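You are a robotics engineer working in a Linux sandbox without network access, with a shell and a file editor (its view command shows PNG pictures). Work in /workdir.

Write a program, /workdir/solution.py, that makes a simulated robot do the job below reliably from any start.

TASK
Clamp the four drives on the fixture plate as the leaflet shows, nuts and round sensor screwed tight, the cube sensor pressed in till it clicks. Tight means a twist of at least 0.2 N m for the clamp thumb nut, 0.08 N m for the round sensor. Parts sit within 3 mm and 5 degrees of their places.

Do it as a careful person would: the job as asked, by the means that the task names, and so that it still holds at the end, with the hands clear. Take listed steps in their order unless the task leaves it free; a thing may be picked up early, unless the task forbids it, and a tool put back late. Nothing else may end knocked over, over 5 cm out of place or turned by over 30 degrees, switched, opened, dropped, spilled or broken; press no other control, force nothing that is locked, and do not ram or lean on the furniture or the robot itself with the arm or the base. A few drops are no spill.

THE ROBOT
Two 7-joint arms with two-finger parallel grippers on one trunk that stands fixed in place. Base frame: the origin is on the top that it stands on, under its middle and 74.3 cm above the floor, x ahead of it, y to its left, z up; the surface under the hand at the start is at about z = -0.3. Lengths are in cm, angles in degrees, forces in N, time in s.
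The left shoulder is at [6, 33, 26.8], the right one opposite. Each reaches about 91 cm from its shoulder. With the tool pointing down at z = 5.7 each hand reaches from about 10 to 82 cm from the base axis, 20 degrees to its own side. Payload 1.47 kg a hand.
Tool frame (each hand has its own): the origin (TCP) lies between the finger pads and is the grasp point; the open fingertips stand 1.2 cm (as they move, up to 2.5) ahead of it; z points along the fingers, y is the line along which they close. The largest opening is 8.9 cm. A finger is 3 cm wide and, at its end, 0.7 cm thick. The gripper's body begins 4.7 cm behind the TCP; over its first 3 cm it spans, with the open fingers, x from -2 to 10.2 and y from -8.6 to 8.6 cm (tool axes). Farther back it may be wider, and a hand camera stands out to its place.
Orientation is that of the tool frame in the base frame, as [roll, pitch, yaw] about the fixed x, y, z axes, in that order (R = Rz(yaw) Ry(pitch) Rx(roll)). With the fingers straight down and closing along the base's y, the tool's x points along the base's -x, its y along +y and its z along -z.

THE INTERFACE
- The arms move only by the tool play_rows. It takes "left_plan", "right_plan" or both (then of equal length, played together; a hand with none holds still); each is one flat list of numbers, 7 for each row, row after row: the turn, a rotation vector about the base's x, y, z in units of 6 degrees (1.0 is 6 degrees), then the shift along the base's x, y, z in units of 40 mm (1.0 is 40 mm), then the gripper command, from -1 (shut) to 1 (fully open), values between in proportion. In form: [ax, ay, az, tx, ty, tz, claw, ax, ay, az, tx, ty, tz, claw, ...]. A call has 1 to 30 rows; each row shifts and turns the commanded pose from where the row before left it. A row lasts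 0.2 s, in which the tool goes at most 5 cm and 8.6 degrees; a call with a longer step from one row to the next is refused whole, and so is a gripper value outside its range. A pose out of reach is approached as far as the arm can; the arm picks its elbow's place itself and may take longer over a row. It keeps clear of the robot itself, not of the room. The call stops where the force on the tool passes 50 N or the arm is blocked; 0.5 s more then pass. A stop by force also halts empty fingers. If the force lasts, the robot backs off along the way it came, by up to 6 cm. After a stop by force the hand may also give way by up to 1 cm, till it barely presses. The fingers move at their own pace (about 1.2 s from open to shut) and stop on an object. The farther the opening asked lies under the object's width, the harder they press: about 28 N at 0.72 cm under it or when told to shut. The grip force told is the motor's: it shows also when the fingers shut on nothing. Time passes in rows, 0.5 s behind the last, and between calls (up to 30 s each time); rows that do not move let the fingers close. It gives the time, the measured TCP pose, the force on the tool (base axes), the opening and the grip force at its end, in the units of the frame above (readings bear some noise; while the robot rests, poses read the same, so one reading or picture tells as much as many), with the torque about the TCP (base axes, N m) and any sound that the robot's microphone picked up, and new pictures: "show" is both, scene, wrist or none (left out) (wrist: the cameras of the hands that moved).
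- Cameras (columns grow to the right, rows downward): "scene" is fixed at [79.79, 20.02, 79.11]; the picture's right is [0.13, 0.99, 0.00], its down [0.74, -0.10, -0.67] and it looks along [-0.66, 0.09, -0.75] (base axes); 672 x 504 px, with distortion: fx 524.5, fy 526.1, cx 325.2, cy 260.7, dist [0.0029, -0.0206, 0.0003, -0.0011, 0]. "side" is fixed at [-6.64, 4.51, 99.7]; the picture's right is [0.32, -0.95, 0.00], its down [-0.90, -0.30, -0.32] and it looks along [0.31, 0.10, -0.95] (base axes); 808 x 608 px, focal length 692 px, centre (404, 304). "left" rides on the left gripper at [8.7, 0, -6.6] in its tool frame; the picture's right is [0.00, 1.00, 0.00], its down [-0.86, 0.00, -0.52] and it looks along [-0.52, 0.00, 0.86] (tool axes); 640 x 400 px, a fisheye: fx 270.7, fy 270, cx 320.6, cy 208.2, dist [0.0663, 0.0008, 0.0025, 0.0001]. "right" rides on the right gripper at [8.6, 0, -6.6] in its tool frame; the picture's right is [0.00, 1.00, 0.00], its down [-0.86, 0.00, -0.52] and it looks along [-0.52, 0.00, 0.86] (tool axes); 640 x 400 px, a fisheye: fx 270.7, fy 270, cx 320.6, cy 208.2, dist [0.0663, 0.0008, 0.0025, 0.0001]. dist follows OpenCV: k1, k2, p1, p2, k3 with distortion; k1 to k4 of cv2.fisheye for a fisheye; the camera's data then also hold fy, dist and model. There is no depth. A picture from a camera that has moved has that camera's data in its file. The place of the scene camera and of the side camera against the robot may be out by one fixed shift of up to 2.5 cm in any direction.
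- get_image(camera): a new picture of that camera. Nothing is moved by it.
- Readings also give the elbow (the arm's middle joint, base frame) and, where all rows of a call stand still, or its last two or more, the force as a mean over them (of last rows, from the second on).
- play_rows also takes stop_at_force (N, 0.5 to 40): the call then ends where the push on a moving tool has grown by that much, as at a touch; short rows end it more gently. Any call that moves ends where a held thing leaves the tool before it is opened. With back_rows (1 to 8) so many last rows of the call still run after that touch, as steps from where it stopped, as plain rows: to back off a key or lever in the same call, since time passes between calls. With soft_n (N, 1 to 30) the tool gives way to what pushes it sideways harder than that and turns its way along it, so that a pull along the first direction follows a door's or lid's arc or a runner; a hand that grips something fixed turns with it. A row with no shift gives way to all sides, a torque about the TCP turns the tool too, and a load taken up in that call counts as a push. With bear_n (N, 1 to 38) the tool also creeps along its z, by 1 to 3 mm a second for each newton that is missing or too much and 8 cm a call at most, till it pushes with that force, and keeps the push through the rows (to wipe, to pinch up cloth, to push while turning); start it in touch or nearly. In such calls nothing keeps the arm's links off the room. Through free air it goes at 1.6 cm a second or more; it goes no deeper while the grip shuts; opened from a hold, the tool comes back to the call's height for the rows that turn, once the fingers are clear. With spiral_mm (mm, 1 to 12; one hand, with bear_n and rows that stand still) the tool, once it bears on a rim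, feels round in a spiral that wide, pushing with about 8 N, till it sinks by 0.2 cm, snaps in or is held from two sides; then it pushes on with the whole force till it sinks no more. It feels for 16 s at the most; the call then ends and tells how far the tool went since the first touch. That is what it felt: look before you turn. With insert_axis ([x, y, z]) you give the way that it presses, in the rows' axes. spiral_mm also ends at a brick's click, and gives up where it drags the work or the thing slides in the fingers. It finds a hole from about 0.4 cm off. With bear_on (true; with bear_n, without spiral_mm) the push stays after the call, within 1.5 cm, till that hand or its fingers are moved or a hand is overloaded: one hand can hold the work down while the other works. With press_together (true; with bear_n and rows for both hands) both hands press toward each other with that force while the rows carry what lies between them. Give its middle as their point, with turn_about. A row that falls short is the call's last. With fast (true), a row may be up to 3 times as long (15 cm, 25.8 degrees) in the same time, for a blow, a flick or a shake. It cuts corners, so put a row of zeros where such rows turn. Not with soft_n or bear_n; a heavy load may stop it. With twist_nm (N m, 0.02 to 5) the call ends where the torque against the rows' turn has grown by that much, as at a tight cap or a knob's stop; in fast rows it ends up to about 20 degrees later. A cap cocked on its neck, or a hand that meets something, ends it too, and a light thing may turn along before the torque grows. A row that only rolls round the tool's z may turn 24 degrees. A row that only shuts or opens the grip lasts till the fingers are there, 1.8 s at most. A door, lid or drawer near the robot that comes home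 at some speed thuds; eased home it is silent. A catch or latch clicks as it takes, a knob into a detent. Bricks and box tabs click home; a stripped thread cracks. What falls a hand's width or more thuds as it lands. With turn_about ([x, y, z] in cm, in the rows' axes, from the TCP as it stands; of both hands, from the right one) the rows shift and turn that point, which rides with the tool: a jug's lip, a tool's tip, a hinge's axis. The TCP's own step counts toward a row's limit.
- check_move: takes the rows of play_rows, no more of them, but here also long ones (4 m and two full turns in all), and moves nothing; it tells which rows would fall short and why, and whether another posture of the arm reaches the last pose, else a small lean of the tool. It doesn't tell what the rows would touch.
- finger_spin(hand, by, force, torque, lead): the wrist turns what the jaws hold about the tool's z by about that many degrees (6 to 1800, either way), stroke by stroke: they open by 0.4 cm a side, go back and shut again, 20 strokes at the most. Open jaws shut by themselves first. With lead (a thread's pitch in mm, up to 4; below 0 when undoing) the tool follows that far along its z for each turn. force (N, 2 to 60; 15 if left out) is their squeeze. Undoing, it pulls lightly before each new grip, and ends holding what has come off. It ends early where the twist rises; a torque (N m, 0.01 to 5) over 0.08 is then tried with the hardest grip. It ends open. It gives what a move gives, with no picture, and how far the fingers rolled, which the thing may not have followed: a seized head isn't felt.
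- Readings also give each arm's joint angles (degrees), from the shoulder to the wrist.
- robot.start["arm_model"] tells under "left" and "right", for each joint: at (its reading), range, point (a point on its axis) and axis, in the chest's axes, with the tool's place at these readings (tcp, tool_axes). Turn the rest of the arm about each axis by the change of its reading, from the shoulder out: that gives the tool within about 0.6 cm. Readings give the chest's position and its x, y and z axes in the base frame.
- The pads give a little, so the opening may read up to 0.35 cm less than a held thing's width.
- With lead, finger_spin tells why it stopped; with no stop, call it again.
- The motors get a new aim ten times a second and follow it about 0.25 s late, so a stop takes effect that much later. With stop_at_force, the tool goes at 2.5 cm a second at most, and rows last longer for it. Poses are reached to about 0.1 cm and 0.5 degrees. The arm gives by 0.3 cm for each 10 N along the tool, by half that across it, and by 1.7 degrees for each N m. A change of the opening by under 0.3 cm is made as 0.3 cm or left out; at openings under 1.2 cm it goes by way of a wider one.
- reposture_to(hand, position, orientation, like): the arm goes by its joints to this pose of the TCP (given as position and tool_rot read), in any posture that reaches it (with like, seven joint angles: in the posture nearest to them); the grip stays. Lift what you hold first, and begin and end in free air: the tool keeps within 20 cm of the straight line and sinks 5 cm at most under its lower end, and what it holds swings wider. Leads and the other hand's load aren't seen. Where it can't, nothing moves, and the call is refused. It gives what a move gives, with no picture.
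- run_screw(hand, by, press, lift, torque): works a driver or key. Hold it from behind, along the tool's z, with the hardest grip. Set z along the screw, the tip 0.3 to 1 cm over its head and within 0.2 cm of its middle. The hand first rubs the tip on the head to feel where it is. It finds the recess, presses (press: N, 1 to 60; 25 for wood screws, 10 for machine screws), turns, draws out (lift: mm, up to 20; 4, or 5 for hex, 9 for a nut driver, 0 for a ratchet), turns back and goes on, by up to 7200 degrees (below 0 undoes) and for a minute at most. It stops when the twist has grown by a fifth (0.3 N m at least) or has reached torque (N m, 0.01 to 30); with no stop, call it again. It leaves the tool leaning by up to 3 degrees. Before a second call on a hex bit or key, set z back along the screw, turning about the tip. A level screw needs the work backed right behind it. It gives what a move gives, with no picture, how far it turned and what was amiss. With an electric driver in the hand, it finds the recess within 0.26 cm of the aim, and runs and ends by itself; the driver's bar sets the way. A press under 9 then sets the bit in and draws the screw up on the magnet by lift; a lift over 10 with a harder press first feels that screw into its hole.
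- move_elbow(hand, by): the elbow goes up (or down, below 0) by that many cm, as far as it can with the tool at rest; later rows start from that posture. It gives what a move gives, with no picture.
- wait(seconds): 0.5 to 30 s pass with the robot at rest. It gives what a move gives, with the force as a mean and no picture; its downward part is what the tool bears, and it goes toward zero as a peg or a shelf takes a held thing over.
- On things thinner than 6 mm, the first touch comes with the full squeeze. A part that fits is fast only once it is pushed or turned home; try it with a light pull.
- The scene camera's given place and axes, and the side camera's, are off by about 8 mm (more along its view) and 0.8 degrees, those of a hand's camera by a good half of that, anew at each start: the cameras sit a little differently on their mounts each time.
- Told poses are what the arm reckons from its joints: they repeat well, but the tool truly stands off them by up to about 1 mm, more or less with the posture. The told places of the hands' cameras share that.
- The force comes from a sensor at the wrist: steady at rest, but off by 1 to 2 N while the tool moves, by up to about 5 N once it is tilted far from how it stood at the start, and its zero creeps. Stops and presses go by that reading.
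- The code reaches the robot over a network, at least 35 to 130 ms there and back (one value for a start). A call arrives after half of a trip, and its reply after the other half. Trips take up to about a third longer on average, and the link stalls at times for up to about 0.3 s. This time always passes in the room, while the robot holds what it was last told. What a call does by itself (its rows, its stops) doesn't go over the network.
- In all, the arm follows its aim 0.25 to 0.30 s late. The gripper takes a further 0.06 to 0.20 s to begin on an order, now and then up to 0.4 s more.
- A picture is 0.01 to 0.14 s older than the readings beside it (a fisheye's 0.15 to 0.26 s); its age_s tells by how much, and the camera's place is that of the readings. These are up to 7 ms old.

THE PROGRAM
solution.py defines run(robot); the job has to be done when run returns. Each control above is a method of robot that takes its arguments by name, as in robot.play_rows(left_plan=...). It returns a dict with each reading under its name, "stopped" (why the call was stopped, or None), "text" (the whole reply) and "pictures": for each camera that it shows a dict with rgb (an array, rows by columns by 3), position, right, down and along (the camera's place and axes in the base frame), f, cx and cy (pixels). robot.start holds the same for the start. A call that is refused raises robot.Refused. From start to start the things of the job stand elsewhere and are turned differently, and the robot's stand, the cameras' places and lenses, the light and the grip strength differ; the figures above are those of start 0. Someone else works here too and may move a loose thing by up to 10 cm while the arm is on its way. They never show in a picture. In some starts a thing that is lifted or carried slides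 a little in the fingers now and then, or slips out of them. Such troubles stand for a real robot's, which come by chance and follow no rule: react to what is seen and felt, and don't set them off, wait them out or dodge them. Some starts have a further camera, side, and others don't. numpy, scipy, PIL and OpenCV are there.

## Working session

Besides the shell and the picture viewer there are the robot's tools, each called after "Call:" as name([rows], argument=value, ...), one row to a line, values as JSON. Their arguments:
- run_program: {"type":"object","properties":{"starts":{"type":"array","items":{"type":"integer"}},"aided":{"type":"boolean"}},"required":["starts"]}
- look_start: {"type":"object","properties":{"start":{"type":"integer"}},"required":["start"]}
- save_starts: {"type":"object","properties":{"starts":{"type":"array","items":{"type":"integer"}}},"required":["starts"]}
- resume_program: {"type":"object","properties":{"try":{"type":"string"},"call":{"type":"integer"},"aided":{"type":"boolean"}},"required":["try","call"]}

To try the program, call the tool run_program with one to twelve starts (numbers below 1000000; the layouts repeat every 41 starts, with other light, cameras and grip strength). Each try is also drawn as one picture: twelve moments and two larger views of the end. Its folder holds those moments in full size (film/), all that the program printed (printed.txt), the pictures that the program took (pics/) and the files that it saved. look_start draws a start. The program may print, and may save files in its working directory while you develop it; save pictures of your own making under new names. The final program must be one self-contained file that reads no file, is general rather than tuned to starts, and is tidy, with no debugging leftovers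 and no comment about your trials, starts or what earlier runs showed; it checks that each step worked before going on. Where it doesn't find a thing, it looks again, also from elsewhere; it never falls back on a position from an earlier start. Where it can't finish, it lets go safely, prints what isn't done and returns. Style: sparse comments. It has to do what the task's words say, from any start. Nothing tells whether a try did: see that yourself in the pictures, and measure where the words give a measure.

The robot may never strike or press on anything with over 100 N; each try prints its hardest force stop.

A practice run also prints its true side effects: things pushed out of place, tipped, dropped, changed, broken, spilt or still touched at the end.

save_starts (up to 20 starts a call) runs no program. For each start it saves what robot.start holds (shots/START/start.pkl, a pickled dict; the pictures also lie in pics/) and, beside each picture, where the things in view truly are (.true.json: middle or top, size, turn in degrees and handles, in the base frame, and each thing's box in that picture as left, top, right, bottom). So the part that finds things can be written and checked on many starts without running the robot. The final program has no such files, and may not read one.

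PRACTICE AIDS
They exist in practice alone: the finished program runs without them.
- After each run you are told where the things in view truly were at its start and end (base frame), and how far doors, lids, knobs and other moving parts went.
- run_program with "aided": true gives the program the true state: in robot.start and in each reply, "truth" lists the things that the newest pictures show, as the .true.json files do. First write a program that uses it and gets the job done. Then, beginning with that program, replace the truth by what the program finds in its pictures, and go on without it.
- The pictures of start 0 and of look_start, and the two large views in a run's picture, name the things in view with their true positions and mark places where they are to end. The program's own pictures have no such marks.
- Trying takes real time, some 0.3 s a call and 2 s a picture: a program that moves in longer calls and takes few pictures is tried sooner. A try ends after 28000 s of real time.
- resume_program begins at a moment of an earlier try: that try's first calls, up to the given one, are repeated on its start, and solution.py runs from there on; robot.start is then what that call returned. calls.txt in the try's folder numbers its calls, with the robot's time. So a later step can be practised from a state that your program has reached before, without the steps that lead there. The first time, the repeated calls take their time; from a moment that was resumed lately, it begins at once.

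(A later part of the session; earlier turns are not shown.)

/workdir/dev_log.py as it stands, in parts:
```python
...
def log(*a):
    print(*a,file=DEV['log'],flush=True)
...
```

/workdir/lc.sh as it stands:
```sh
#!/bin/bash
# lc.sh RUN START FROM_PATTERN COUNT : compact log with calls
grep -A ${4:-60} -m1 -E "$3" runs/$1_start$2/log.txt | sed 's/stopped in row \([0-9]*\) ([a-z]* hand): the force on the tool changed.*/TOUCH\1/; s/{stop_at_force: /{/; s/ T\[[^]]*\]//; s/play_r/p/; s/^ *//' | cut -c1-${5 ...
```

View /workdir/runs/024_start13/film.png

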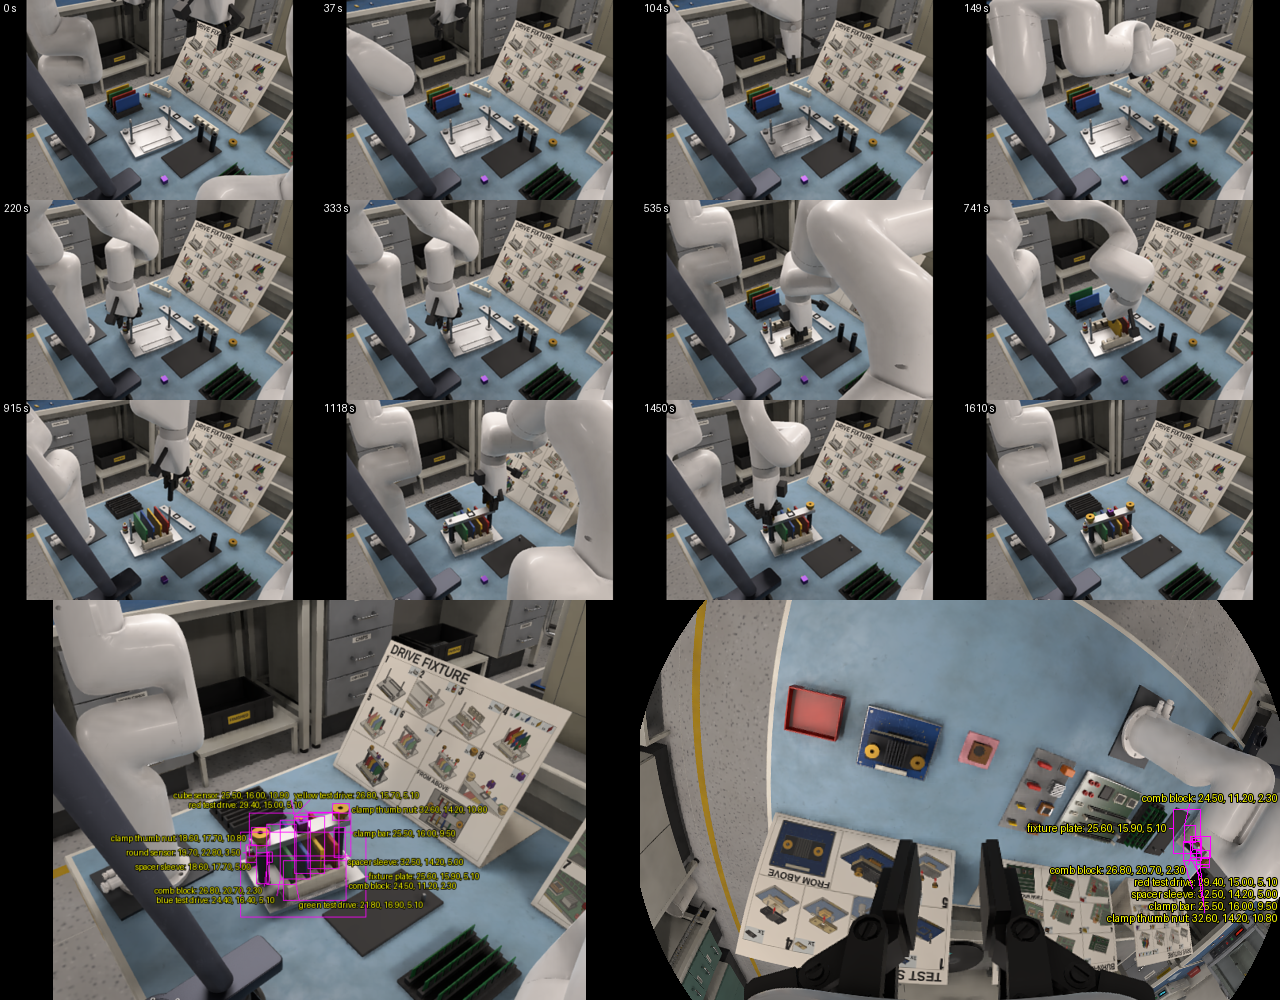

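```bash
cd /workdir; cp -r src src_024; cat > lb.sh <<'EOF'
#!/bin/bash
# lb.sh RUN START PATTERN BEFORE [AFTER] [MAX]: compact log before a match
grep -B ${4:-10} -A ${5:-0} -m${6:-1} -E "$3" runs/$1_start$2/log.txt | sed 's/stopped in row \([0-9]*\) ([a-z]* hand): the force on the tool changed.*/TOUCH\1/; s/{stop_at_force: /{/; s/ T\[[^]]*\]//; s/play_r/p/; s/^ *//; /repost/s/ F\[[^]]*\]//' | cut -c1-${7:-190}
EOF
chmod +x lb.sh; for s in 3 6 15; do echo == $s; ./lb.sh 024 $s "cannot leave" 4 0 2 330; done; grep -h REFUSED runs/024_start*/log.txt | cut -c1-150 | sed 's/[0-9.-]\+//g' | sort | uniq -c; tail -qn1 runs/024_start*/log.txt
```

```text
== 3
#546 1229.9 l p6  p[43.17,11.81,16.11] r[180.0,33.8,90.2] F[-0.2,-0.3,-0.4] w2.79/0.0  
PLAN cube sensor sweep 0 ('right', 'cost 0.0', 'open 2.80', 'seat', array([29.7, 17.2,  9.9])) 0s
#547 1231.3 r p1  p[14.43,-80.83,41.39] r[178.7,7.0,-90.9] F[-0.1,-0.7,-0.3] w2.85/0.1  
#548 1233.6 l repost  p[51.89,49.95,29.3] r[177.2,24.3,109.3] w2.79/0.0 q[-18,2,-14,106,26,76,71] d19 
TROUBLE the left arm cannot leave the work
== 6
#108 191.3 l p1  p[14.47,80.84,41.41] r[173.0,-1.3,-20.2] F[0.1,-0.1,0.3] w2.75/0.1  
#109 194.1 r repost  p[40.23,-9.41,21.49] r[152.0,-52.3,-29.6] w3.04/0.1 q[43,13,18,115,-47,94,120] d1 
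#110 195.3 r repost  p[44.93,-13.78,34.15] r[-171.4,-37.5,-83.8] w3.04/0.0 q[34,0,11,104,-34,94,129] d7 
#111 197.9 r repost  p[47.94,-45.6,39.78] r[-179.0,-19.0,-125.7] w3.04/0.1 q[8,-1,-14,90,-17,99,118] d27 
TROUBLE the right arm cannot leave the work
== 15
STEP second sleeve call 364 t 665.2
PLAN second sleeve sweep 0 ('left', 'cost 2.8', 'open 3.00', 'seat', array([14.47, 20.08,  1.38])) 1s
#365 668.8 l p1  p[14.42,80.87,41.31] r[173.1,-1.3,-20.1] F[-0.3,0.3,0.6] w3.0/0.2  
#366 671.5 r repost  p[50.56,-24.91,27.95] r[175.5,0.5,-114.7] w3.0/0.0 q[6,-2,3,110,3,76,123] d15 
TROUBLE the right arm cannot leave the work
--
PLAN second thumb nut sweep 30 ('left', 'cost 0.0', 'open 3.86', 'seat', array([14.47, 19.91,  9.9 ])) 2s
#470 982.2 l p1  p[14.42,80.89,41.4] r[-174.7,5.0,127.0] F[0.1,0.3,-0.5] w3.88/0.0  
#471 985.3 r repost  p[47.22,-21.08,26.96] r[-171.5,1.0,32.4] w3.84/0.0 q[-5,-6,17,116,10,74,-24] d2 
#472 987.7 r repost  p[38.75,-61.84,33.64] r[-176.3,9.2,-18.0] w3.84/0.1 q[-30,0,-11,97,0,92,-23] d18 
TROUBLE the right arm cannot leave the work
      2    REFUSED reposture_to it found no way there; nothing moved [              ] [    ]
      5    REFUSED reposture_to it found no way there; nothing moved [              ] [   ]
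      1    REFUSED reposture_to it found no way there; nothing moved [             ] [      ]
      1    REFUSED reposture_to it found no way there; nothing moved [             ] [    ]
      1    REFUSED reposture_to it found no way there; nothing moved [            ] [  ]
      1    REFUSED reposture_to it found no way there; nothing moved [           ] [    ]
      2    REFUSED reposture_to it found no way there; nothing moved [           ] [  ]
      6    REFUSED reposture_to it found no way there; nothing moved [          ] [     ]
      5    REFUSED reposture_to it found no way there; nothing moved [          ] [    ]
      2    REFUSED reposture_to it found no way there; nothing moved [          ] [  ]
      2    REFUSED reposture_to it found no way there; nothing moved [         ] [    ]
      3    REFUSED reposture_to it found no way there; nothing moved [         ] [   ]
      2    REFUSED reposture_to it found no way there; nothing moved [         ] [  ]
      2    REFUSED reposture_to it found no way there; nothing moved [        ] [      ]
      1    REFUSED reposture_to it found no way there; nothing moved [        ] [    ]
      2    REFUSED reposture_to it found no way there; nothing moved [        ] [   ]
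      3    REFUSED reposture_to it found no way there; nothing moved [        ] [  ]
      1    REFUSED reposture_to it found no way there; nothing moved [       ] [    ]
      3    REFUSED reposture_to it found no way there; nothing moved [       ] [  ]
      2    REFUSED reposture_to it found no way there; nothing moved [      ] [   ]
      5    REFUSED reposture_to it found no way there; nothing moved [      ] [  ]
END t 1336.8 real 2203
END t 1609.6 real 2600
END t 1731.8 real 2928
END t 1621.5 real 2584
END t 1435.5 real 2325
END t 1346.1 real 2186
END t 1584.5 real 2550
END t 1326.1 real 2245
END t 1386.2 real 2229
END t 1378.6 real 2298
```

```bash
cd /workdir && ./lc.sh 024 13 "STEP second comb" 44 150 | grep -v "p1 {8}" | tail -30; echo; grep -n "offer\|TROUB\|fit v.*plate\|load v" runs/024_start13/log.txt | grep -A14 "second comb does not" | cut -c1-150
```

```text
#202 473.3 r repost  p[43.43,6.6,17.02] r[179.9,0.1,88.3] F[0.3,-0.4,0.3] w3.19/0.0 q[47,17,0,105,0,58,-42] d2 
fit v35 second comb 1 0.25 e0.69 p1.00 s0.69 n135 moved [-0.02 -0.1   0.  ] off[0.04 0.11 0.02] yaw0.2 tilt0.0/0
#206 480.4 r p21 {5.0} p[43.4,6.58,6.95] r[179.9,0.0,88.1] F[0.2,-0.7,-0.1] w3.19/0.0  
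fit v36 second comb 1 0.25 e0.62 p0.99 s0.62 n195 moved [-0.   -0.05  0.  ] off[0.03 0.06 0.02] yaw0.1 tilt0.0/0
fit v36 second comb 2 0.08 e0.64 p1.00 s0.64 n330 moved [0.   0.01 0.01] off[0.04 0.07 0.02] yaw0.1 tilt0.0/0
#209 484.3 r p9 {5.0} p[43.44,6.64,2.99] r[179.9,0.1,88.2] F[0.7,-0.8,0.1] w3.15/0.1  
#210 485.8 r p1  p[43.45,6.64,3.02] r[179.9,0.0,88.2] F[0.7,-0.3,0.2] w1.99/27.7  
#211 487.5 r p5 {38} p[43.45,6.68,5.53] r[179.9,0.0,88.2] F[0.6,-0.9,-0.5] w1.99/28.0  
#212 489.8 r p8  p[43.41,6.6,16.94] r[179.9,0.0,88.2] F[0.7,-0.5,-0.9] w1.99/27.7  
#213 493.0 r repost  p[24.44,11.26,16.96] r[-179.9,0.3,-13.9] F[0.6,-0.6,-0.6] w1.99/27.7 q[95,6,-28,120,4,54,78] d4 
fit v37 fixture plate 1 0.2 e0.58 p1.00 s0.58 n226 moved [-0.05  0.13  0.  ] off[0.   0.17 0.04] yaw0.2 tilt0.0/0
load v37 close e0.53 n172 wide e0.56 SLID by [ 0.04 -0.05 -0.1 ] 0.5 off[0.04 0.14 0.09] yaw-0.2 tilt0.1/0
#217 500.0 r p24 {5.0} p[24.51,11.24,5.21] r[-179.9,0.3,-13.3] F[0.6,-0.4,-0.3] w1.99/28.2  
load v38 close e0.63 n171 wide e0.63  by [0.04 0.02 0.01] 0.2 off[0.01 0.1  0.05] yaw-0.7 tilt0.3/0
fit v38 fixture plate 2 0.12 e0.47 p0.98 s0.47 n465 moved [0.01 0.03 0.01] off[0.01 0.2  0.05] yaw0.1 tilt0.0/0
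offer [24.35 11.39  4.09]
#221 503.8 r p6 {4} p[24.45,11.29,4.64] r[-179.9,0.1,-13.5] F[0.6,-0.8,-0.2] w1.99/27.7  TOUCH5
#222 504.9 r p2 {10} p[24.46,11.26,5.23] r[179.9,0.7,-13.5] F[0.3,-0.6,-0.7] w1.99/28.3  
#224 507.2 r p6 {4} p[24.36,11.4,4.76] r[179.9,0.8,-13.5] F[0.4,-0.6,-0.7] w1.99/28.2  TOUCH4
#225 508.5 r p3 {10} p[24.37,11.38,5.36] r[179.8,0.7,-13.5] F[0.3,-0.8,-0.9] w1.99/27.5  
#227 511.0 r p6 {8} p[24.46,11.28,4.66] r[179.7,0.7,-13.7] F[0.0,-2.3,0.4] w1.99/27.9  TOUCH5
#228 512.1 r p2 {10} p[24.45,11.39,5.32] r[179.9,0.7,-13.5] F[0.5,-0.6,-0.7] w1.99/27.6  
#230 514.6 r p6 {8} p[24.23,11.45,4.73] r[179.8,0.4,-13.8] F[0.9,-1.3,0.2] w1.99/27.9  TOUCH5
#231 515.9 r p3 {10} p[24.22,11.46,5.32] r[179.9,0.4,-13.8] F[0.3,-0.9,-0.4] w1.99/27.7  
#233 518.7 r p6 {8} p[24.4,11.5,4.81] r[179.9,0.4,-13.3] F[0.4,-0.8,0.5] w1.99/28.3  TOUCH5
#234 520.0 r p3 {10} p[24.41,11.51,5.36] r[179.8,0.4,-13.3] F[0.6,-0.6,-0.8] w1.99/28.1  
#236 522.7 r p7 {8} p[24.34,11.29,4.57] r[179.9,0.2,-13.6] F[0.5,-0.9,0.1] w1.99/27.9  TOUCH6
#237 523.8 r p2 {10} p[24.33,11.27,5.18] r[179.9,0.2,-13.6] F[0.3,-0.7,-0.8] w1.99/28.2  
#239 526.1 r p6 {8} p[24.56,11.35,4.7] r[179.8,0.2,-13.6] F[0.3,-0.8,-0.4] w1.99/27.4  TOUCH4
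#240 527.2 r p2 {10} p[24.54,11.36,5.32] r[179.9,0.2,-13.6] F[0.4,-0.7,-1.0] w1.99/27.6  

270:TROUBLE the second comb does not go into its seat
273:  load v39 close e0.54 n171 wide e0.55  by [-0.07 -0.01 -0.02] 0.3 off[-0.01  0.06  0.03] yaw-0.0 tilt0.3/0
275:  load v40 close e0.60 n171 wide e0.60  by [ 0.03 -0.01 -0.  ] 0.1 off[-0.02  0.01  0.14] yaw-0.0 tilt0.2/0
276:  offer [43.48  6.62  2.87]
279:  offered [ 0.01 -0.08  0.11]
316:  fit v48 fixture plate 1 0.2 e0.71 p1.00 s0.71 n174 moved [ 0.11 -0.15  0.  ] off[0.12 0.05 0.04] yaw0.1 tilt0.0/0
317:  load v48 close e0.48 n187 wide e0.47  by [-0.02 -0.   -0.04] 0.4 off[0.12 0.07 0.05] yaw0.7 tilt0.1/0
319:  load v49 close e0.54 n191 wide e0.57 SLID by [ 0.04  0.01 -0.07] 0.6 off[0.04 0.04 0.08] yaw0.2 tilt0.6/0
320:  fit v49 fixture plate 2 0.12 e0.50 p0.98 s0.49 n502 moved [-0.02  0.    0.01] off[0.1  0.05 0.05] yaw0.4 tilt0.0/0
321:  offer [24.76 11.18  4.45]
324:  offered [-0.05 -0.08  0.21]
343:  fit v53 fixture plate 1 0.2 e0.61 p1.00 s0.61 n184 moved [-0.03  0.08  0.01] off[0.07 0.14 0.05] yaw0.4 tilt0.0/0
344:  load v53 close e0.72 n81 wide e0.74  by [-0.07 -0.03 -0.01] 0.2 off[0.06 0.08 0.05] yaw0.5 tilt0.4/0
346:  load v54 close e0.78 n80 wide e0.78  by [-0.06 -0.01 -0.01] 0.1 off[0.03 0.13 0.06] yaw0.5 tilt0.3/0
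347:  fit v54 fixture plate 2 0.12 e0.50 p0.99 s0.49 n560 moved [0.03 0.02 0.03] off[0.1  0.16 0.07] yaw0.6 tilt0.0/0
```

```bash
cd /workdir && ./lb.sh 024 15 "did not close on the cube" 7 0 2 160; echo ==20;  ./lb.sh 024 20 "cube sensor slipped" 9 0 2 220
```

```text
#600 1372.4 l repost  p[10.27,-8.39,17.65] r[-179.5,-13.3,-170.1] w3.12/0.0 q[31,-9,46,133,24,56,-108] d1 
fit v103 cube sensor 1 0.25 e0.62 p0.89 s0.55 n24 moved [-0.01 -0.04  0.02] off[-0.07  0.03  0.06] yaw-2.9 tilt91.1/90
#604 1379.5 l p22 {5.0} p[8.23,-8.7,7.29] r[-178.8,-12.7,-171.9] F[-0.1,0.7,-0.4] w3.12/0.1  
fit v104 cube sensor 1 0.25 e0.64 p0.96 s0.61 n32 moved [-0.07 -0.04  0.09] off[-0.14 -0.01  0.15] yaw-7.5 tilt92.8/90
fit v104 cube sensor 2 0.08 e0.71 p0.94 s0.67 n56 moved [ 0.04  0.01 -0.03] off[-0.1   0.    0.12] yaw-14.3 tilt96.0/90
#607 1382.9 l p8 {5.0} p[9.92,-8.21,3.74] r[-173.9,-11.3,-175.5] F[-0.3,0.7,-0.5] w3.12/0.0  
#608 1384.3 l p1  p[9.93,-8.24,3.77] r[-173.9,-11.2,-175.7] F[-0.2,1.0,-0.8] w1.72/28.0  
TROUBLE the fingers did not close on the cube sensor
--
#628 1422.8 l repost  p[10.21,-8.14,17.57] r[179.0,14.8,9.6] w3.08/0.1 q[90,-7,-12,135,17,53,77] d5 
fit v109 cube sensor 1 0.25 e0.77 p0.88 s0.68 n29 moved [ 0.01 -0.02  0.01] off[-0.    0.13  0.03] yaw0.5 tilt89.4/90
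#632 1428.9 l p21 {5.0} p[8.58,-8.51,7.28] r[-179.3,14.7,7.6] F[-0.2,1.2,-1.0] w3.08/0.0  
fit v110 cube sensor 1 0.25 e0.64 p0.87 s0.56 n45 moved [0.1  0.05 0.12] off[0.1  0.18 0.15] yaw3.6 tilt87.1/90
fit v110 cube sensor 2 0.08 e0.68 p0.88 s0.60 n75 moved [ 0.   -0.01  0.01] off[0.1  0.17 0.16] yaw4.0 tilt87.0/90
#635 1432.3 l p8 {5.0} p[10.41,-8.39,3.86] r[-177.0,14.6,6.5] F[-0.1,1.6,-0.9] w3.08/0.1  
#636 1433.7 l p1  p[10.36,-8.41,3.86] r[-177.0,14.6,6.5] F[-0.8,1.3,-0.2] w1.68/28.2  
TROUBLE the fingers did not close on the cube sensor
==20
#601 1301.3 l repost  p[46.59,-0.53,16.37] r[179.9,0.0,-145.1] w2.46/0.0 q[49,15,-10,110,3,56,-108] d3 
fit v107 cube sensor 1 0.25 e0.58 p0.83 s0.48 n26 moved [ 0.   -0.09  0.  ] off[0.05 0.03 0.03] yaw28.9 tilt90.0/90
#605 1307.3 l p21 {5.0} p[46.57,-0.44,6.31] r[180.0,0.0,-144.5] F[-0.2,-0.1,-0.1] w2.46/0.0  
fit v108 cube sensor 1 0.25 e0.53 p0.71 s0.38 n40 moved [0.01 0.01 0.  ] off[0.07 0.04 0.03] yaw2.9 tilt90.0/90
fit v108 cube sensor 2 0.08 e0.54 p0.81 s0.44 n66 moved [-0.01 -0.01  0.  ] off[0.06 0.04 0.03] yaw14.8 tilt90.0/90
#608 1310.8 l p9 {5.0} p[46.53,-0.49,2.32] r[180.0,0.0,-144.5] F[-0.2,-0.3,-0.2] w2.46/0.1  
#609 1312.2 l p1  p[46.52,-0.49,2.32] r[180.0,0.0,-144.3] F[-0.3,-0.5,0.0] w1.6/28.6  
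#610 1314.0 l p6 {38} p[46.56,-0.43,4.87] r[180.0,0.0,-144.3] F[-0.1,-0.1,-0.5] w1.6/27.9  
#611 1315.3 l p8  p[46.57,-0.48,11.3] r[180.0,0.0,-144.3] F[-0.3,-0.5,-0.1] w0.0/20.7  stopped in row 5 (left hand): the held thing left the tool; the commanded pose is now the measured one
TROUBLE the cube sensor slipped out of the fingers
--
#663 1393.1 r p21 {5.0} p[48.36,-1.13,6.77] r[179.9,26.8,-0.6] F[0.6,-0.7,1.6] w2.81/0.0  
fit v119 cube sensor 1 0.25 e0.79 p0.88 s0.69 n49 moved [ 0.01 -0.02  0.  ] off[0.16 0.04 0.03] yaw8.3 tilt90.0/90
fit v119 cube sensor 2 0.08 e0.78 p0.90 s0.70 n82 moved [-0.    0.01  0.  ] off[0.16 0.04 0.03] yaw11.9 tilt90.0/90
#666 1396.6 r p9 {5.0} p[48.39,-1.12,2.85] r[179.9,26.8,-0.6] F[0.4,-0.6,1.6] w2.81/0.1  
#667 1398.0 r p1  p[48.4,-1.12,2.86] r[179.9,26.8,-0.6] F[0.5,-0.6,1.8] w1.6/27.6  
#668 1399.8 r p6 {38} p[48.37,-1.2,5.33] r[179.9,26.8,-0.6] F[0.6,-0.7,1.3] w1.6/27.8  
#669 1401.9 r p8  p[48.39,-1.23,16.91] r[179.9,26.8,-0.6] F[1.0,-0.6,1.1] w1.6/27.7  
#670 1403.3 r repost  p[47.09,2.63,23.12] r[175.8,5.9,7.7] w1.6/28.0 q[36,20,6,89,-2,78,35] d1 
#671 1406.2 r repost  p[39.45,34.76,30.6] r[163.8,-64.1,82.8] w0.0/22.7 q[67,30,-13,96,-44,-16,37] d4 heard: thud | stopped (right hand): the held thing left the tool; the commanded pose is now the measured one
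TROUBLE the cube sensor slipped out of the fingers
```

```bash
cd /workdir && cat > t38.py <<'EOF'
# offers: number of probes and final height per kind
import sys,re,collections
D=collections.defaultdict(list)
for f in sys.argv[1:]:
    for l in open(f+'/log.txt'):
        if l.startswith('PLAN'): kind=re.sub('first |second |red |yellow |blue |green ','',l[5:].split(' sweep')[0])+('' if "'seat'" in l else ' bench')
        elif l.startswith('  offer '): n=0
        elif 'play_r1 {stop_at_force: 8}' in l: n=n+1 if 'n' in dir() else 0
        elif l.startswith('  offered'): D[kind].append('%s%d'%('' if n==1 else f'{n}x',round(100*float(l.split('[')[1].split(']')[0].split()[2]))))
        elif 'does not go into' in l: D[kind].append('FAIL')
for k,v in D.items(): print(k,' '.join(v))
EOF
python3 t38.py runs/024_start*; ./lb.sh 024 13 "second comb does not" 21 | grep TOUCH | cut -c1-90; ./lb.sh 024 14 "finds no way" 7 0 1 260;  ./lb.sh 024 14 "plate is no longer" 5;  ./lb.sh 024 20 "plate is no longer" 5; ./lb.sh 024 16 "did not stay" 7 28 | grep -v repost
```

```text
round sensor bench 12 -1 23 2 46 1 18 47 15 17 3 20 3 23 11
round sensor 32 2x37 -5 29 5x29 26 26 2x28 3x31 29 33
comb 5x17 13 21 FAIL 11 21 6x14 16 4x13 5x16 13 25 17 15 5x17 14 20 25 23 2x24 25 18 17
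drive 2x13 6 19 29 17 28 35 27 18 19 13 17 7 27 16 18 26 28 17 24 14 15 14 14 17 33 29 16 13 21 17 17 15 28 27 25 18 25 30 16
sleeve 4 -2 0 -1 2 2 0 11 -7 4 1 6 7 2 3 4 14 9 0 14
clamp bar 5 4 -1 0 4 4 -1 8 7 8 2
thumb nut 77 74 79 80 103 9 81 71 82 71 82 82 75 73 77 77 85 82 86 2x89 73
thumb nut bench 6 -2 0 -1 4 12
cube sensor bench -3 2 15 5 19 18 28 2 1 5 -6 2 3 16 40 -3 12 0
cube sensor 24 18 15 15 2x19 24 2x25 15 25 29
#242 529.7 r p6 {8} p[24.21,11.45,4.78] r[-180.0,0.6,-13.6] F[1.3,-0.9,-0.1] w1.99/27.8  T
#245 533.6 r p6 {8} p[24.48,11.58,4.8] r[-179.9,0.7,-13.6] F[0.7,-0.5,0.2] w1.99/28.2  TOU
#248 537.6 r p7 {8} p[24.33,11.2,4.56] r[-179.7,0.5,-14.0] F[3.1,-0.7,-1.3] w1.99/27.7  TO
#251 541.2 r p6 {8} p[23.99,11.22,4.76] r[179.6,0.7,-12.9] F[0.4,-0.8,-0.5] w1.99/27.8  TO
#254 545.1 r p6 {8} p[23.96,11.64,4.79] r[179.9,0.5,-13.0] F[0.1,-0.4,0.3] w1.99/28.2  TOU
#257 549.2 r p6 {8} p[24.47,11.25,4.55] r[179.7,0.1,-13.3] F[0.4,-1.1,-0.6] w1.99/27.8  TO
#260 553.1 r p6 {8} p[23.84,11.54,4.75] r[179.5,0.8,-13.0] F[0.3,-0.9,0.3] w1.99/27.8  TOU
#105 208.8 l p6 {38} p[22.76,5.92,5.99] r[179.9,0.0,-82.4] F[-0.6,0.0,-0.4] w1.59/27.5  
#106 211.0 l p8  p[22.68,5.89,17.64] r[179.8,0.0,-82.5] F[-0.2,0.2,-0.4] w1.59/28.0  
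REFUSED reposture_to it found no way there; nothing moved [117.  -1. -70. 138. -87. -19.  48.] [ 28.  -13.   21.4]
#107 213.1 l repost  p[34.06,-6.32,20.27] r[-160.2,-26.9,-82.1] w1.59/27.8 q[91,-13,-38,145,-45,18,14] d4 
REFUSED reposture_to it found no way there; nothing moved [117.  -1. -70. 138. -87. -19.  48.] [ 28.  -13.   21.4]
#108 214.4 l repost  p[32.93,-11.29,21.52] r[-157.7,-38.3,-90.7] w1.59/27.9 q[99,-6,-49,142,-62,-1,28] d5 
#109 215.8 l repost  p[27.94,-12.93,21.41] r[-161.3,-44.1,-100.4] w1.59/28.2 q[98,-1,-51,138,-86,-20,47] d19 
TROUBLE the left arm finds no way to [16. 23. 18.]
#614 1318.6 l repost  p[15.23,18.22,16.88] r[-180.0,0.2,-9.5] w2.73/27.7 q[130,-44,-45,154,147,-64,-80] d2 
load v110 close e0.60 n83 wide e0.64 SLID by [ 0.07 -0.01 -0.08] 1.3 off[ 0.04 -0.01  0.15] yaw-48.4 tilt1.3/0
#618 1321.7 l p5 {5.0} p[15.14,18.18,14.84] r[179.8,-1.1,-9.3] F[0.5,-0.8,-1.0] w2.73/27.7  
load v111 close e0.64 n82 wide e0.64  by [ 0.01 -0.01  0.  ] 0.1 off[-0.03  0.06  0.13] yaw-48.3 tilt0.3/1
fit v111 fixture plate 2 0.12 e0.36 p0.53 s0.19 n208 moved [0.02 0.06 0.  ] off[-0.02  0.08  0.05] yaw-0.2 tilt0.0/0
TROUBLE the fixture plate is no longer where it was
#438 769.1 r repost  p[29.75,24.22,16.82] r[-179.9,24.8,-91.4] w3.0/27.7 q[74,19,-9,111,25,29,138] d1 
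load v78 close e0.30 n210 wide e0.63 SLID by [0.12 0.03 0.66] 4.6 off[-0.05 -0.05  0.04] yaw-0.1 tilt4.8/5
#442 771.5 r p3 {5.0} p[29.72,23.85,15.44] r[179.8,29.6,-91.5] F[-0.7,0.1,-1.1] w3.0/27.9  
load v79 close e0.77 n205 wide e0.77  by [-0.03 -0.06  0.01] 0.5 off[-0.02 -0.1   0.01] yaw-0.5 tilt0.2/0
fit v79 fixture plate 2 0.12 e0.57 p0.15 s0.08 n148 moved [ 0.04 -0.08 -0.  ] off[-0.01 -0.01  0.07] yaw-0.4 tilt0.0/0
TROUBLE the fixture plate is no longer where it was
#86 145.4 l p1 {8} p[19.17,-7.17,2.64] r[180.0,-47.6,179.9] F[-1.1,-0.4,0.8] w1.55/27.5  
#87 146.5 l p5 {4} p[19.19,-7.19,2.41] r[180.0,-47.6,179.9] F[-0.9,0.1,1.4] w1.55/27.1  TOUCH3
offered [0.05 0.02 0.47]
#88 147.7 l p1  p[19.19,-7.19,2.4] r[180.0,-47.6,179.9] F[-1.0,-0.4,1.0] w3.04/0.0  
#89 150.1 l p9 {8} p[19.18,-7.16,6.34] r[180.0,-47.6,180.0] F[-0.9,-0.3,0.7] w3.04/0.0  
fit v20 round sensor 1 0.1 e0.15 p0.19 s0.03 n42 moved [-0.06  0.1   0.01] off[-0.46  0.2  -0.08] yaw69.4 tilt4.9/0
#92 153.1 l p6  p[19.22,-7.15,15.49] r[-180.0,-47.5,180.0] F[-1.1,-0.4,0.8] w3.04/0.1  
TROUBLE the round sensor did not stay as it was set down
LOCATE round sensor
#94 156.2 l p1  p[9.66,-7.17,18.66] r[-179.8,-6.0,180.0] F[-0.1,-0.2,0.1] w8.87/0.1  
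fit v24 round sensor 4 0.25 e0.57 p0.82 s0.46 n127 moved [ 0.45 -0.02  0.21] off[0.05 0.08 0.12] yaw64.5 tilt0.6/0
fit v24 round sensor 4 0.25 e0.23 p0.27 s0.06 n132 moved [-0.17 -0.18  0.21] off[-0.48 -0.12 -0.39] yaw85.6 tilt89.3/0
fit v24 round sensor 4 0.25 e0.14 p0.05 s0.01 n105 moved [-0.27  0.14 -0.29] off[ 5.67 12.27  2.01] yaw72.2 tilt2.5/0
fit v24 round sensor 4 0.25 e0.14 p0.05 s0.01 n113 moved [-0.44  0.2  -0.13] off[ 5.5  12.32  2.68] yaw64.1 tilt3.5/0
fit v24 second thumb nut 4 0.25 e0.67 p0.92 s0.62 n114 moved [0.07 0.04 0.01] off[ 0.08  0.03 -0.08] yaw-70.1 tilt0.0/0
fit v24 board 4 0.25 e0.77 p0.97 s0.74 n421 moved [0.09 0.04 0.01] off[ 0.1   0.06 -0.03] yaw0.2 tilt0.0/0
LOCATED round sensor [17.25 -7.22  0.81] off[0.05 0.08 0.11] yaw63.7 tilt0.6/0
PLAN round sensor sweep 45 ('left', 'cost 0.0', 'open 2.80', 'seat', array([23.14,  4.82,  1.46])) 1s
#106 171.7 l p1  p[16.81,-0.05,18.71] r[179.9,-6.0,89.9] F[0.0,-0.2,-0.1] w2.79/0.0  
fit v25 round sensor 1 0.25 e0.45 p0.71 s0.32 n38 moved [-0.02 -0.03  0.01] off[0.03 0.05 0.12] yaw62.2 tilt0.1/0
#111 183.5 l p21 {5.0} p[17.27,-7.23,6.34] r[-179.9,-0.1,174.4] F[-0.2,-0.4,0.0] w2.79/0.0  
fit v26 round sensor 1 0.25 e0.64 p0.89 s0.57 n62 moved [ 0.15 -0.02  0.  ] off[ 0.18  0.03 -0.09] yaw59.2 tilt0.0/0
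fit v26 round sensor 2 0.08 e0.55 p0.82 s0.45 n100 moved [-0.01  0.    0.  ] off[ 0.17  0.03 -0.09] yaw58.9 tilt0.0/0
#114 187.1 l p9 {5.0} p[17.44,-7.18,2.5] r[180.0,-0.3,170.7] F[-0.3,-0.3,0.1] w2.79/0.0  
#115 188.5 l p1  p[17.44,-7.2,2.52] r[180.0,-0.3,170.7] F[-0.4,-0.6,0.5] w1.61/28.1  
#116 190.3 l p6 {38} p[17.41,-7.25,5.01] r[180.0,-0.3,170.8] F[-0.2,-0.4,-0.4] w1.61/27.9  
#117 192.5 l p8  p[17.37,-7.28,16.55] r[180.0,-0.3,170.8] F[-0.1,-0.5,-0.5] w1.61/28.0  
fit v27 fixture plate 1 0.2 e0.68 p0.99 s0.67 n340 moved [0.11 0.05 0.  ] off[ 0.08  0.06 -0.01] yaw0.1 tilt0.0/0
load v27 close e0.56 n60 wide e0.55  by [-0.01  0.02 -0.  ] 0.1 off[ 0.17  0.04 -0.09] yaw58.9 tilt0.1/0
#122 200.2 l p21 {5.0} p[23.37,4.89,6.17] r[180.0,-0.3,-178.1] F[0.0,-0.4,-0.3] w1.61/27.9  
```

```bash
cd /workdir && grep -h -B2 "is not seen in its seat" runs/024_start*/log.txt | grep "fit v" | cut -c3-125 | awk 'NR%2==0'; grep -h "^DONE" runs/024_start*/log.txt | sed 's/first \|second //' | python3 -c "
import sys,collections,numpy as np
D=collections.defaultdict(list)
for l in sys.stdin:
    k,v=l[5:].split('[');D[k].append(list(map(float,v.strip(']\n').split())))
for k,v in D.items(): v=np.array(v);print(k,'aside max %.2f'%v[:,0].max(),'over %.2f..%.2f'%(v[:,1].min(),v[:,1].max()),'angle %.1f'%v[:,2].max())"
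```

```text
fit v55 red drive 1 0.1 e0.86 p0.93 s0.80 n96 moved [ 0.08 -0.05  0.16] off[0.07 0.19 0.07] yaw0.7 tilt0.4/0
fit v73 blue drive 1 0.1 e0.80 p0.90 s0.72 n99 moved [-0.06  0.06  0.18] off[0.05 0.07 0.1 ] yaw-0.1 tilt0.1/0
fit v45 second comb 1 0.1 e0.74 p0.94 s0.70 n213 moved [-0.18  0.    0.35] off[-0.21  0.1   0.27] yaw-0.3 tilt1.6/0
fit v63 yellow drive 1 0.1 e0.86 p0.92 s0.79 n97 moved [ 0.02 -0.04  0.16] off[ 0.01 -0.06  0.08] yaw0.2 tilt0.4/0
fit v44 red drive 1 0.1 e0.82 p0.97 s0.79 n92 moved [ 0.08 -0.06  0.15] off[-0.05  0.04  0.01] yaw-0.2 tilt0.3/0
fit v67 green drive 1 0.1 e0.73 p0.96 s0.70 n92 moved [ 0.19 -0.04  0.23] off[ 0.07 -0.06  0.09] yaw-0.5 tilt0.2/0
fit v60 blue drive 1 0.1 e0.74 p0.90 s0.66 n90 moved [ 0.16 -0.05  0.13] off[ 0.03 -0.    0.05] yaw0.1 tilt0.1/0
fit v56 green drive 1 0.1 e0.70 p0.93 s0.65 n92 moved [0.16 0.02 0.13] off[ 0.17 -0.    0.08] yaw-0.6 tilt0.5/0
fit v44 yellow drive 1 0.1 e0.88 p0.96 s0.85 n96 moved [ 0.14 -0.01  0.22] off[ 0.11 -0.03  0.02] yaw-0.1 tilt0.0/0
fit v62 green drive 1 0.1 e0.77 p0.94 s0.73 n95 moved [ 0.2  -0.    0.16] off[ 0.03  0.07 -0.04] yaw-0.0 tilt0.1/0
fit v44 red drive 1 0.1 e0.84 p0.96 s0.81 n93 moved [ 0.16 -0.01  0.17] off[ 0.08 -0.03 -0.01] yaw-0.4 tilt0.3/0
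fit v67 green drive 1 0.1 e0.70 p0.95 s0.66 n91 moved [ 0.08 -0.04  0.13] off[-0.09 -0.   -0.05] yaw-0.2 tilt0.3/0
fit v67 green drive 1 0.1 e0.62 p0.84 s0.53 n91 moved [-0.04  0.07  0.14] off[ 0.    0.03 -0.02] yaw-0.6 tilt0.5/0
round sensor  aside max 0.22 over -0.00..-0.00 angle 0.0
comb  aside max 0.21 over 0.00..0.27 angle 2.0
red drive  aside max 0.14 over 0.04..0.20 angle 0.6
yellow drive  aside max 0.14 over -0.06..0.22 angle 0.8
blue drive  aside max 0.11 over -0.04..0.19 angle 0.7
green drive  aside max 0.11 over 0.04..0.21 angle 0.6
sleeve  aside max 0.13 over -0.13..0.11 angle 0.0
clamp bar  aside max 0.09 over -0.07..0.06 angle 0.3
thumb nut  aside max 0.18 over 0.02..0.25 angle 0.0
cube sensor  aside max 0.08 over 0.16..0.24 angle 1.2
```

```bash
cd /workdir && grep -ho "heard: [a-z ,]*" runs/024_start*/log.txt | sort | uniq -c; grep -h "heard: thud" runs/024_start*/log.txt | cut -c1-100; cat > t39.py <<'EOF'
import numpy as np
from scipy import ndimage
norm=lambda v:np.linalg.norm(v,axis=-1)
PROBES = [(0, 0), (0, 0), (0.12, 0), (-0.12, 0), (0, 0.1), (0, -0.1), (0.25, 0), (-0.25, 0),(0.15, 0.18), (-0.15, -0.18), (0.15, -0.18), (-0.15, 0.18), (0.4, 0), (-0.4, 0)]
S=np.stack(np.mgrid[-15:16,-15:16,-4:5],-1)/30
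def likeliest(touches,chamfer,sw=.06):
    e=np.abs(S[...,None,:]-touches[:,:3]);away=np.maximum(e[...,0],e[...,1]+e[...,2])
    doubt=3*np.log(1+norm(S/[.15,.15,sw])**2/3)-np.log(1-.85*np.exp(-(away/.09)**4)).sum(-1)
    if chamfer: doubt+=len(touches)*np.var(touches[:,3]-np.minimum(away,chamfer),-1)/(2*.05**2)
    return S.reshape(-1,3)[ndimage.gaussian_filter(np.exp(doubt.min()-doubt),1.5,mode='constant').argmax()]
rng=np.random.default_rng(0)
for true_ch,clear in ((.3,.1),(.15,.1),(.3,.075),(0,.1)):
  for mode in ('old',0,.25):
    N=[]
    for t in range(150):
        s=rng.normal(0,[.11,.11,.04]);b=rng.normal(0,[.05,.05,.02]);bias=np.zeros(3);T=[];aim=np.zeros(3)
        for n in range(14):
            if mode=='old': aim=np.r_[PROBES[n],0]
            at=aim+bias+b+rng.normal(0,[.045,.045,.025]);e=np.abs(at-s);away=max(e[0],e[1]+e[2])
            if away<clear: break
            T.append(np.r_[at,min(away,true_ch)+rng.normal(0,.035)]);bias-=np.clip(at-aim,-.1,.1)*[1,1,0]*(1 if mode=='old' else .5)
            if mode!='old': aim=likeliest(np.array(T),mode)
        else: n=14
        N.append(n+1)
    N=np.array(N);print(true_ch,clear,mode,'first %.2f mean %.1f fail %.2f'%((N==1).mean(),N.mean(),(N>14).mean()))
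EOF
python3 t39.py
```

```text
     10 heard: snap
      1 heard: thud 
   #671 1406.2 r repost  p[39.45,34.76,30.6] r[163.8,-64.1,82.8] F[0.1,0.3,0.9] T[-0.11,0.1,0.05] w0
0.3 0.1 old first 0.25 mean 6.9 fail 0.25
0.3 0.1 0 first 0.15 mean 6.3 fail 0.15
0.3 0.1 0.25 first 0.25 mean 3.6 fail 0.00
0.15 0.1 old first 0.18 mean 7.0 fail 0.27
0.15 0.1 0 first 0.18 mean 6.0 fail 0.15
0.15 0.1 0.25 first 0.17 mean 6.9 fail 0.23
0.3 0.075 old first 0.09 mean 9.9 fail 0.53
0.3 0.075 0 first 0.11 mean 8.8 fail 0.37
0.3 0.075 0.25 first 0.09 mean 6.3 fail 0.03
0 0.1 old first 0.23 mean 6.7 fail 0.23
0 0.1 0 first 0.16 mean 6.0 fail 0.13
0 0.1 0.25 first 0.19 mean 7.2 fail 0.33
```

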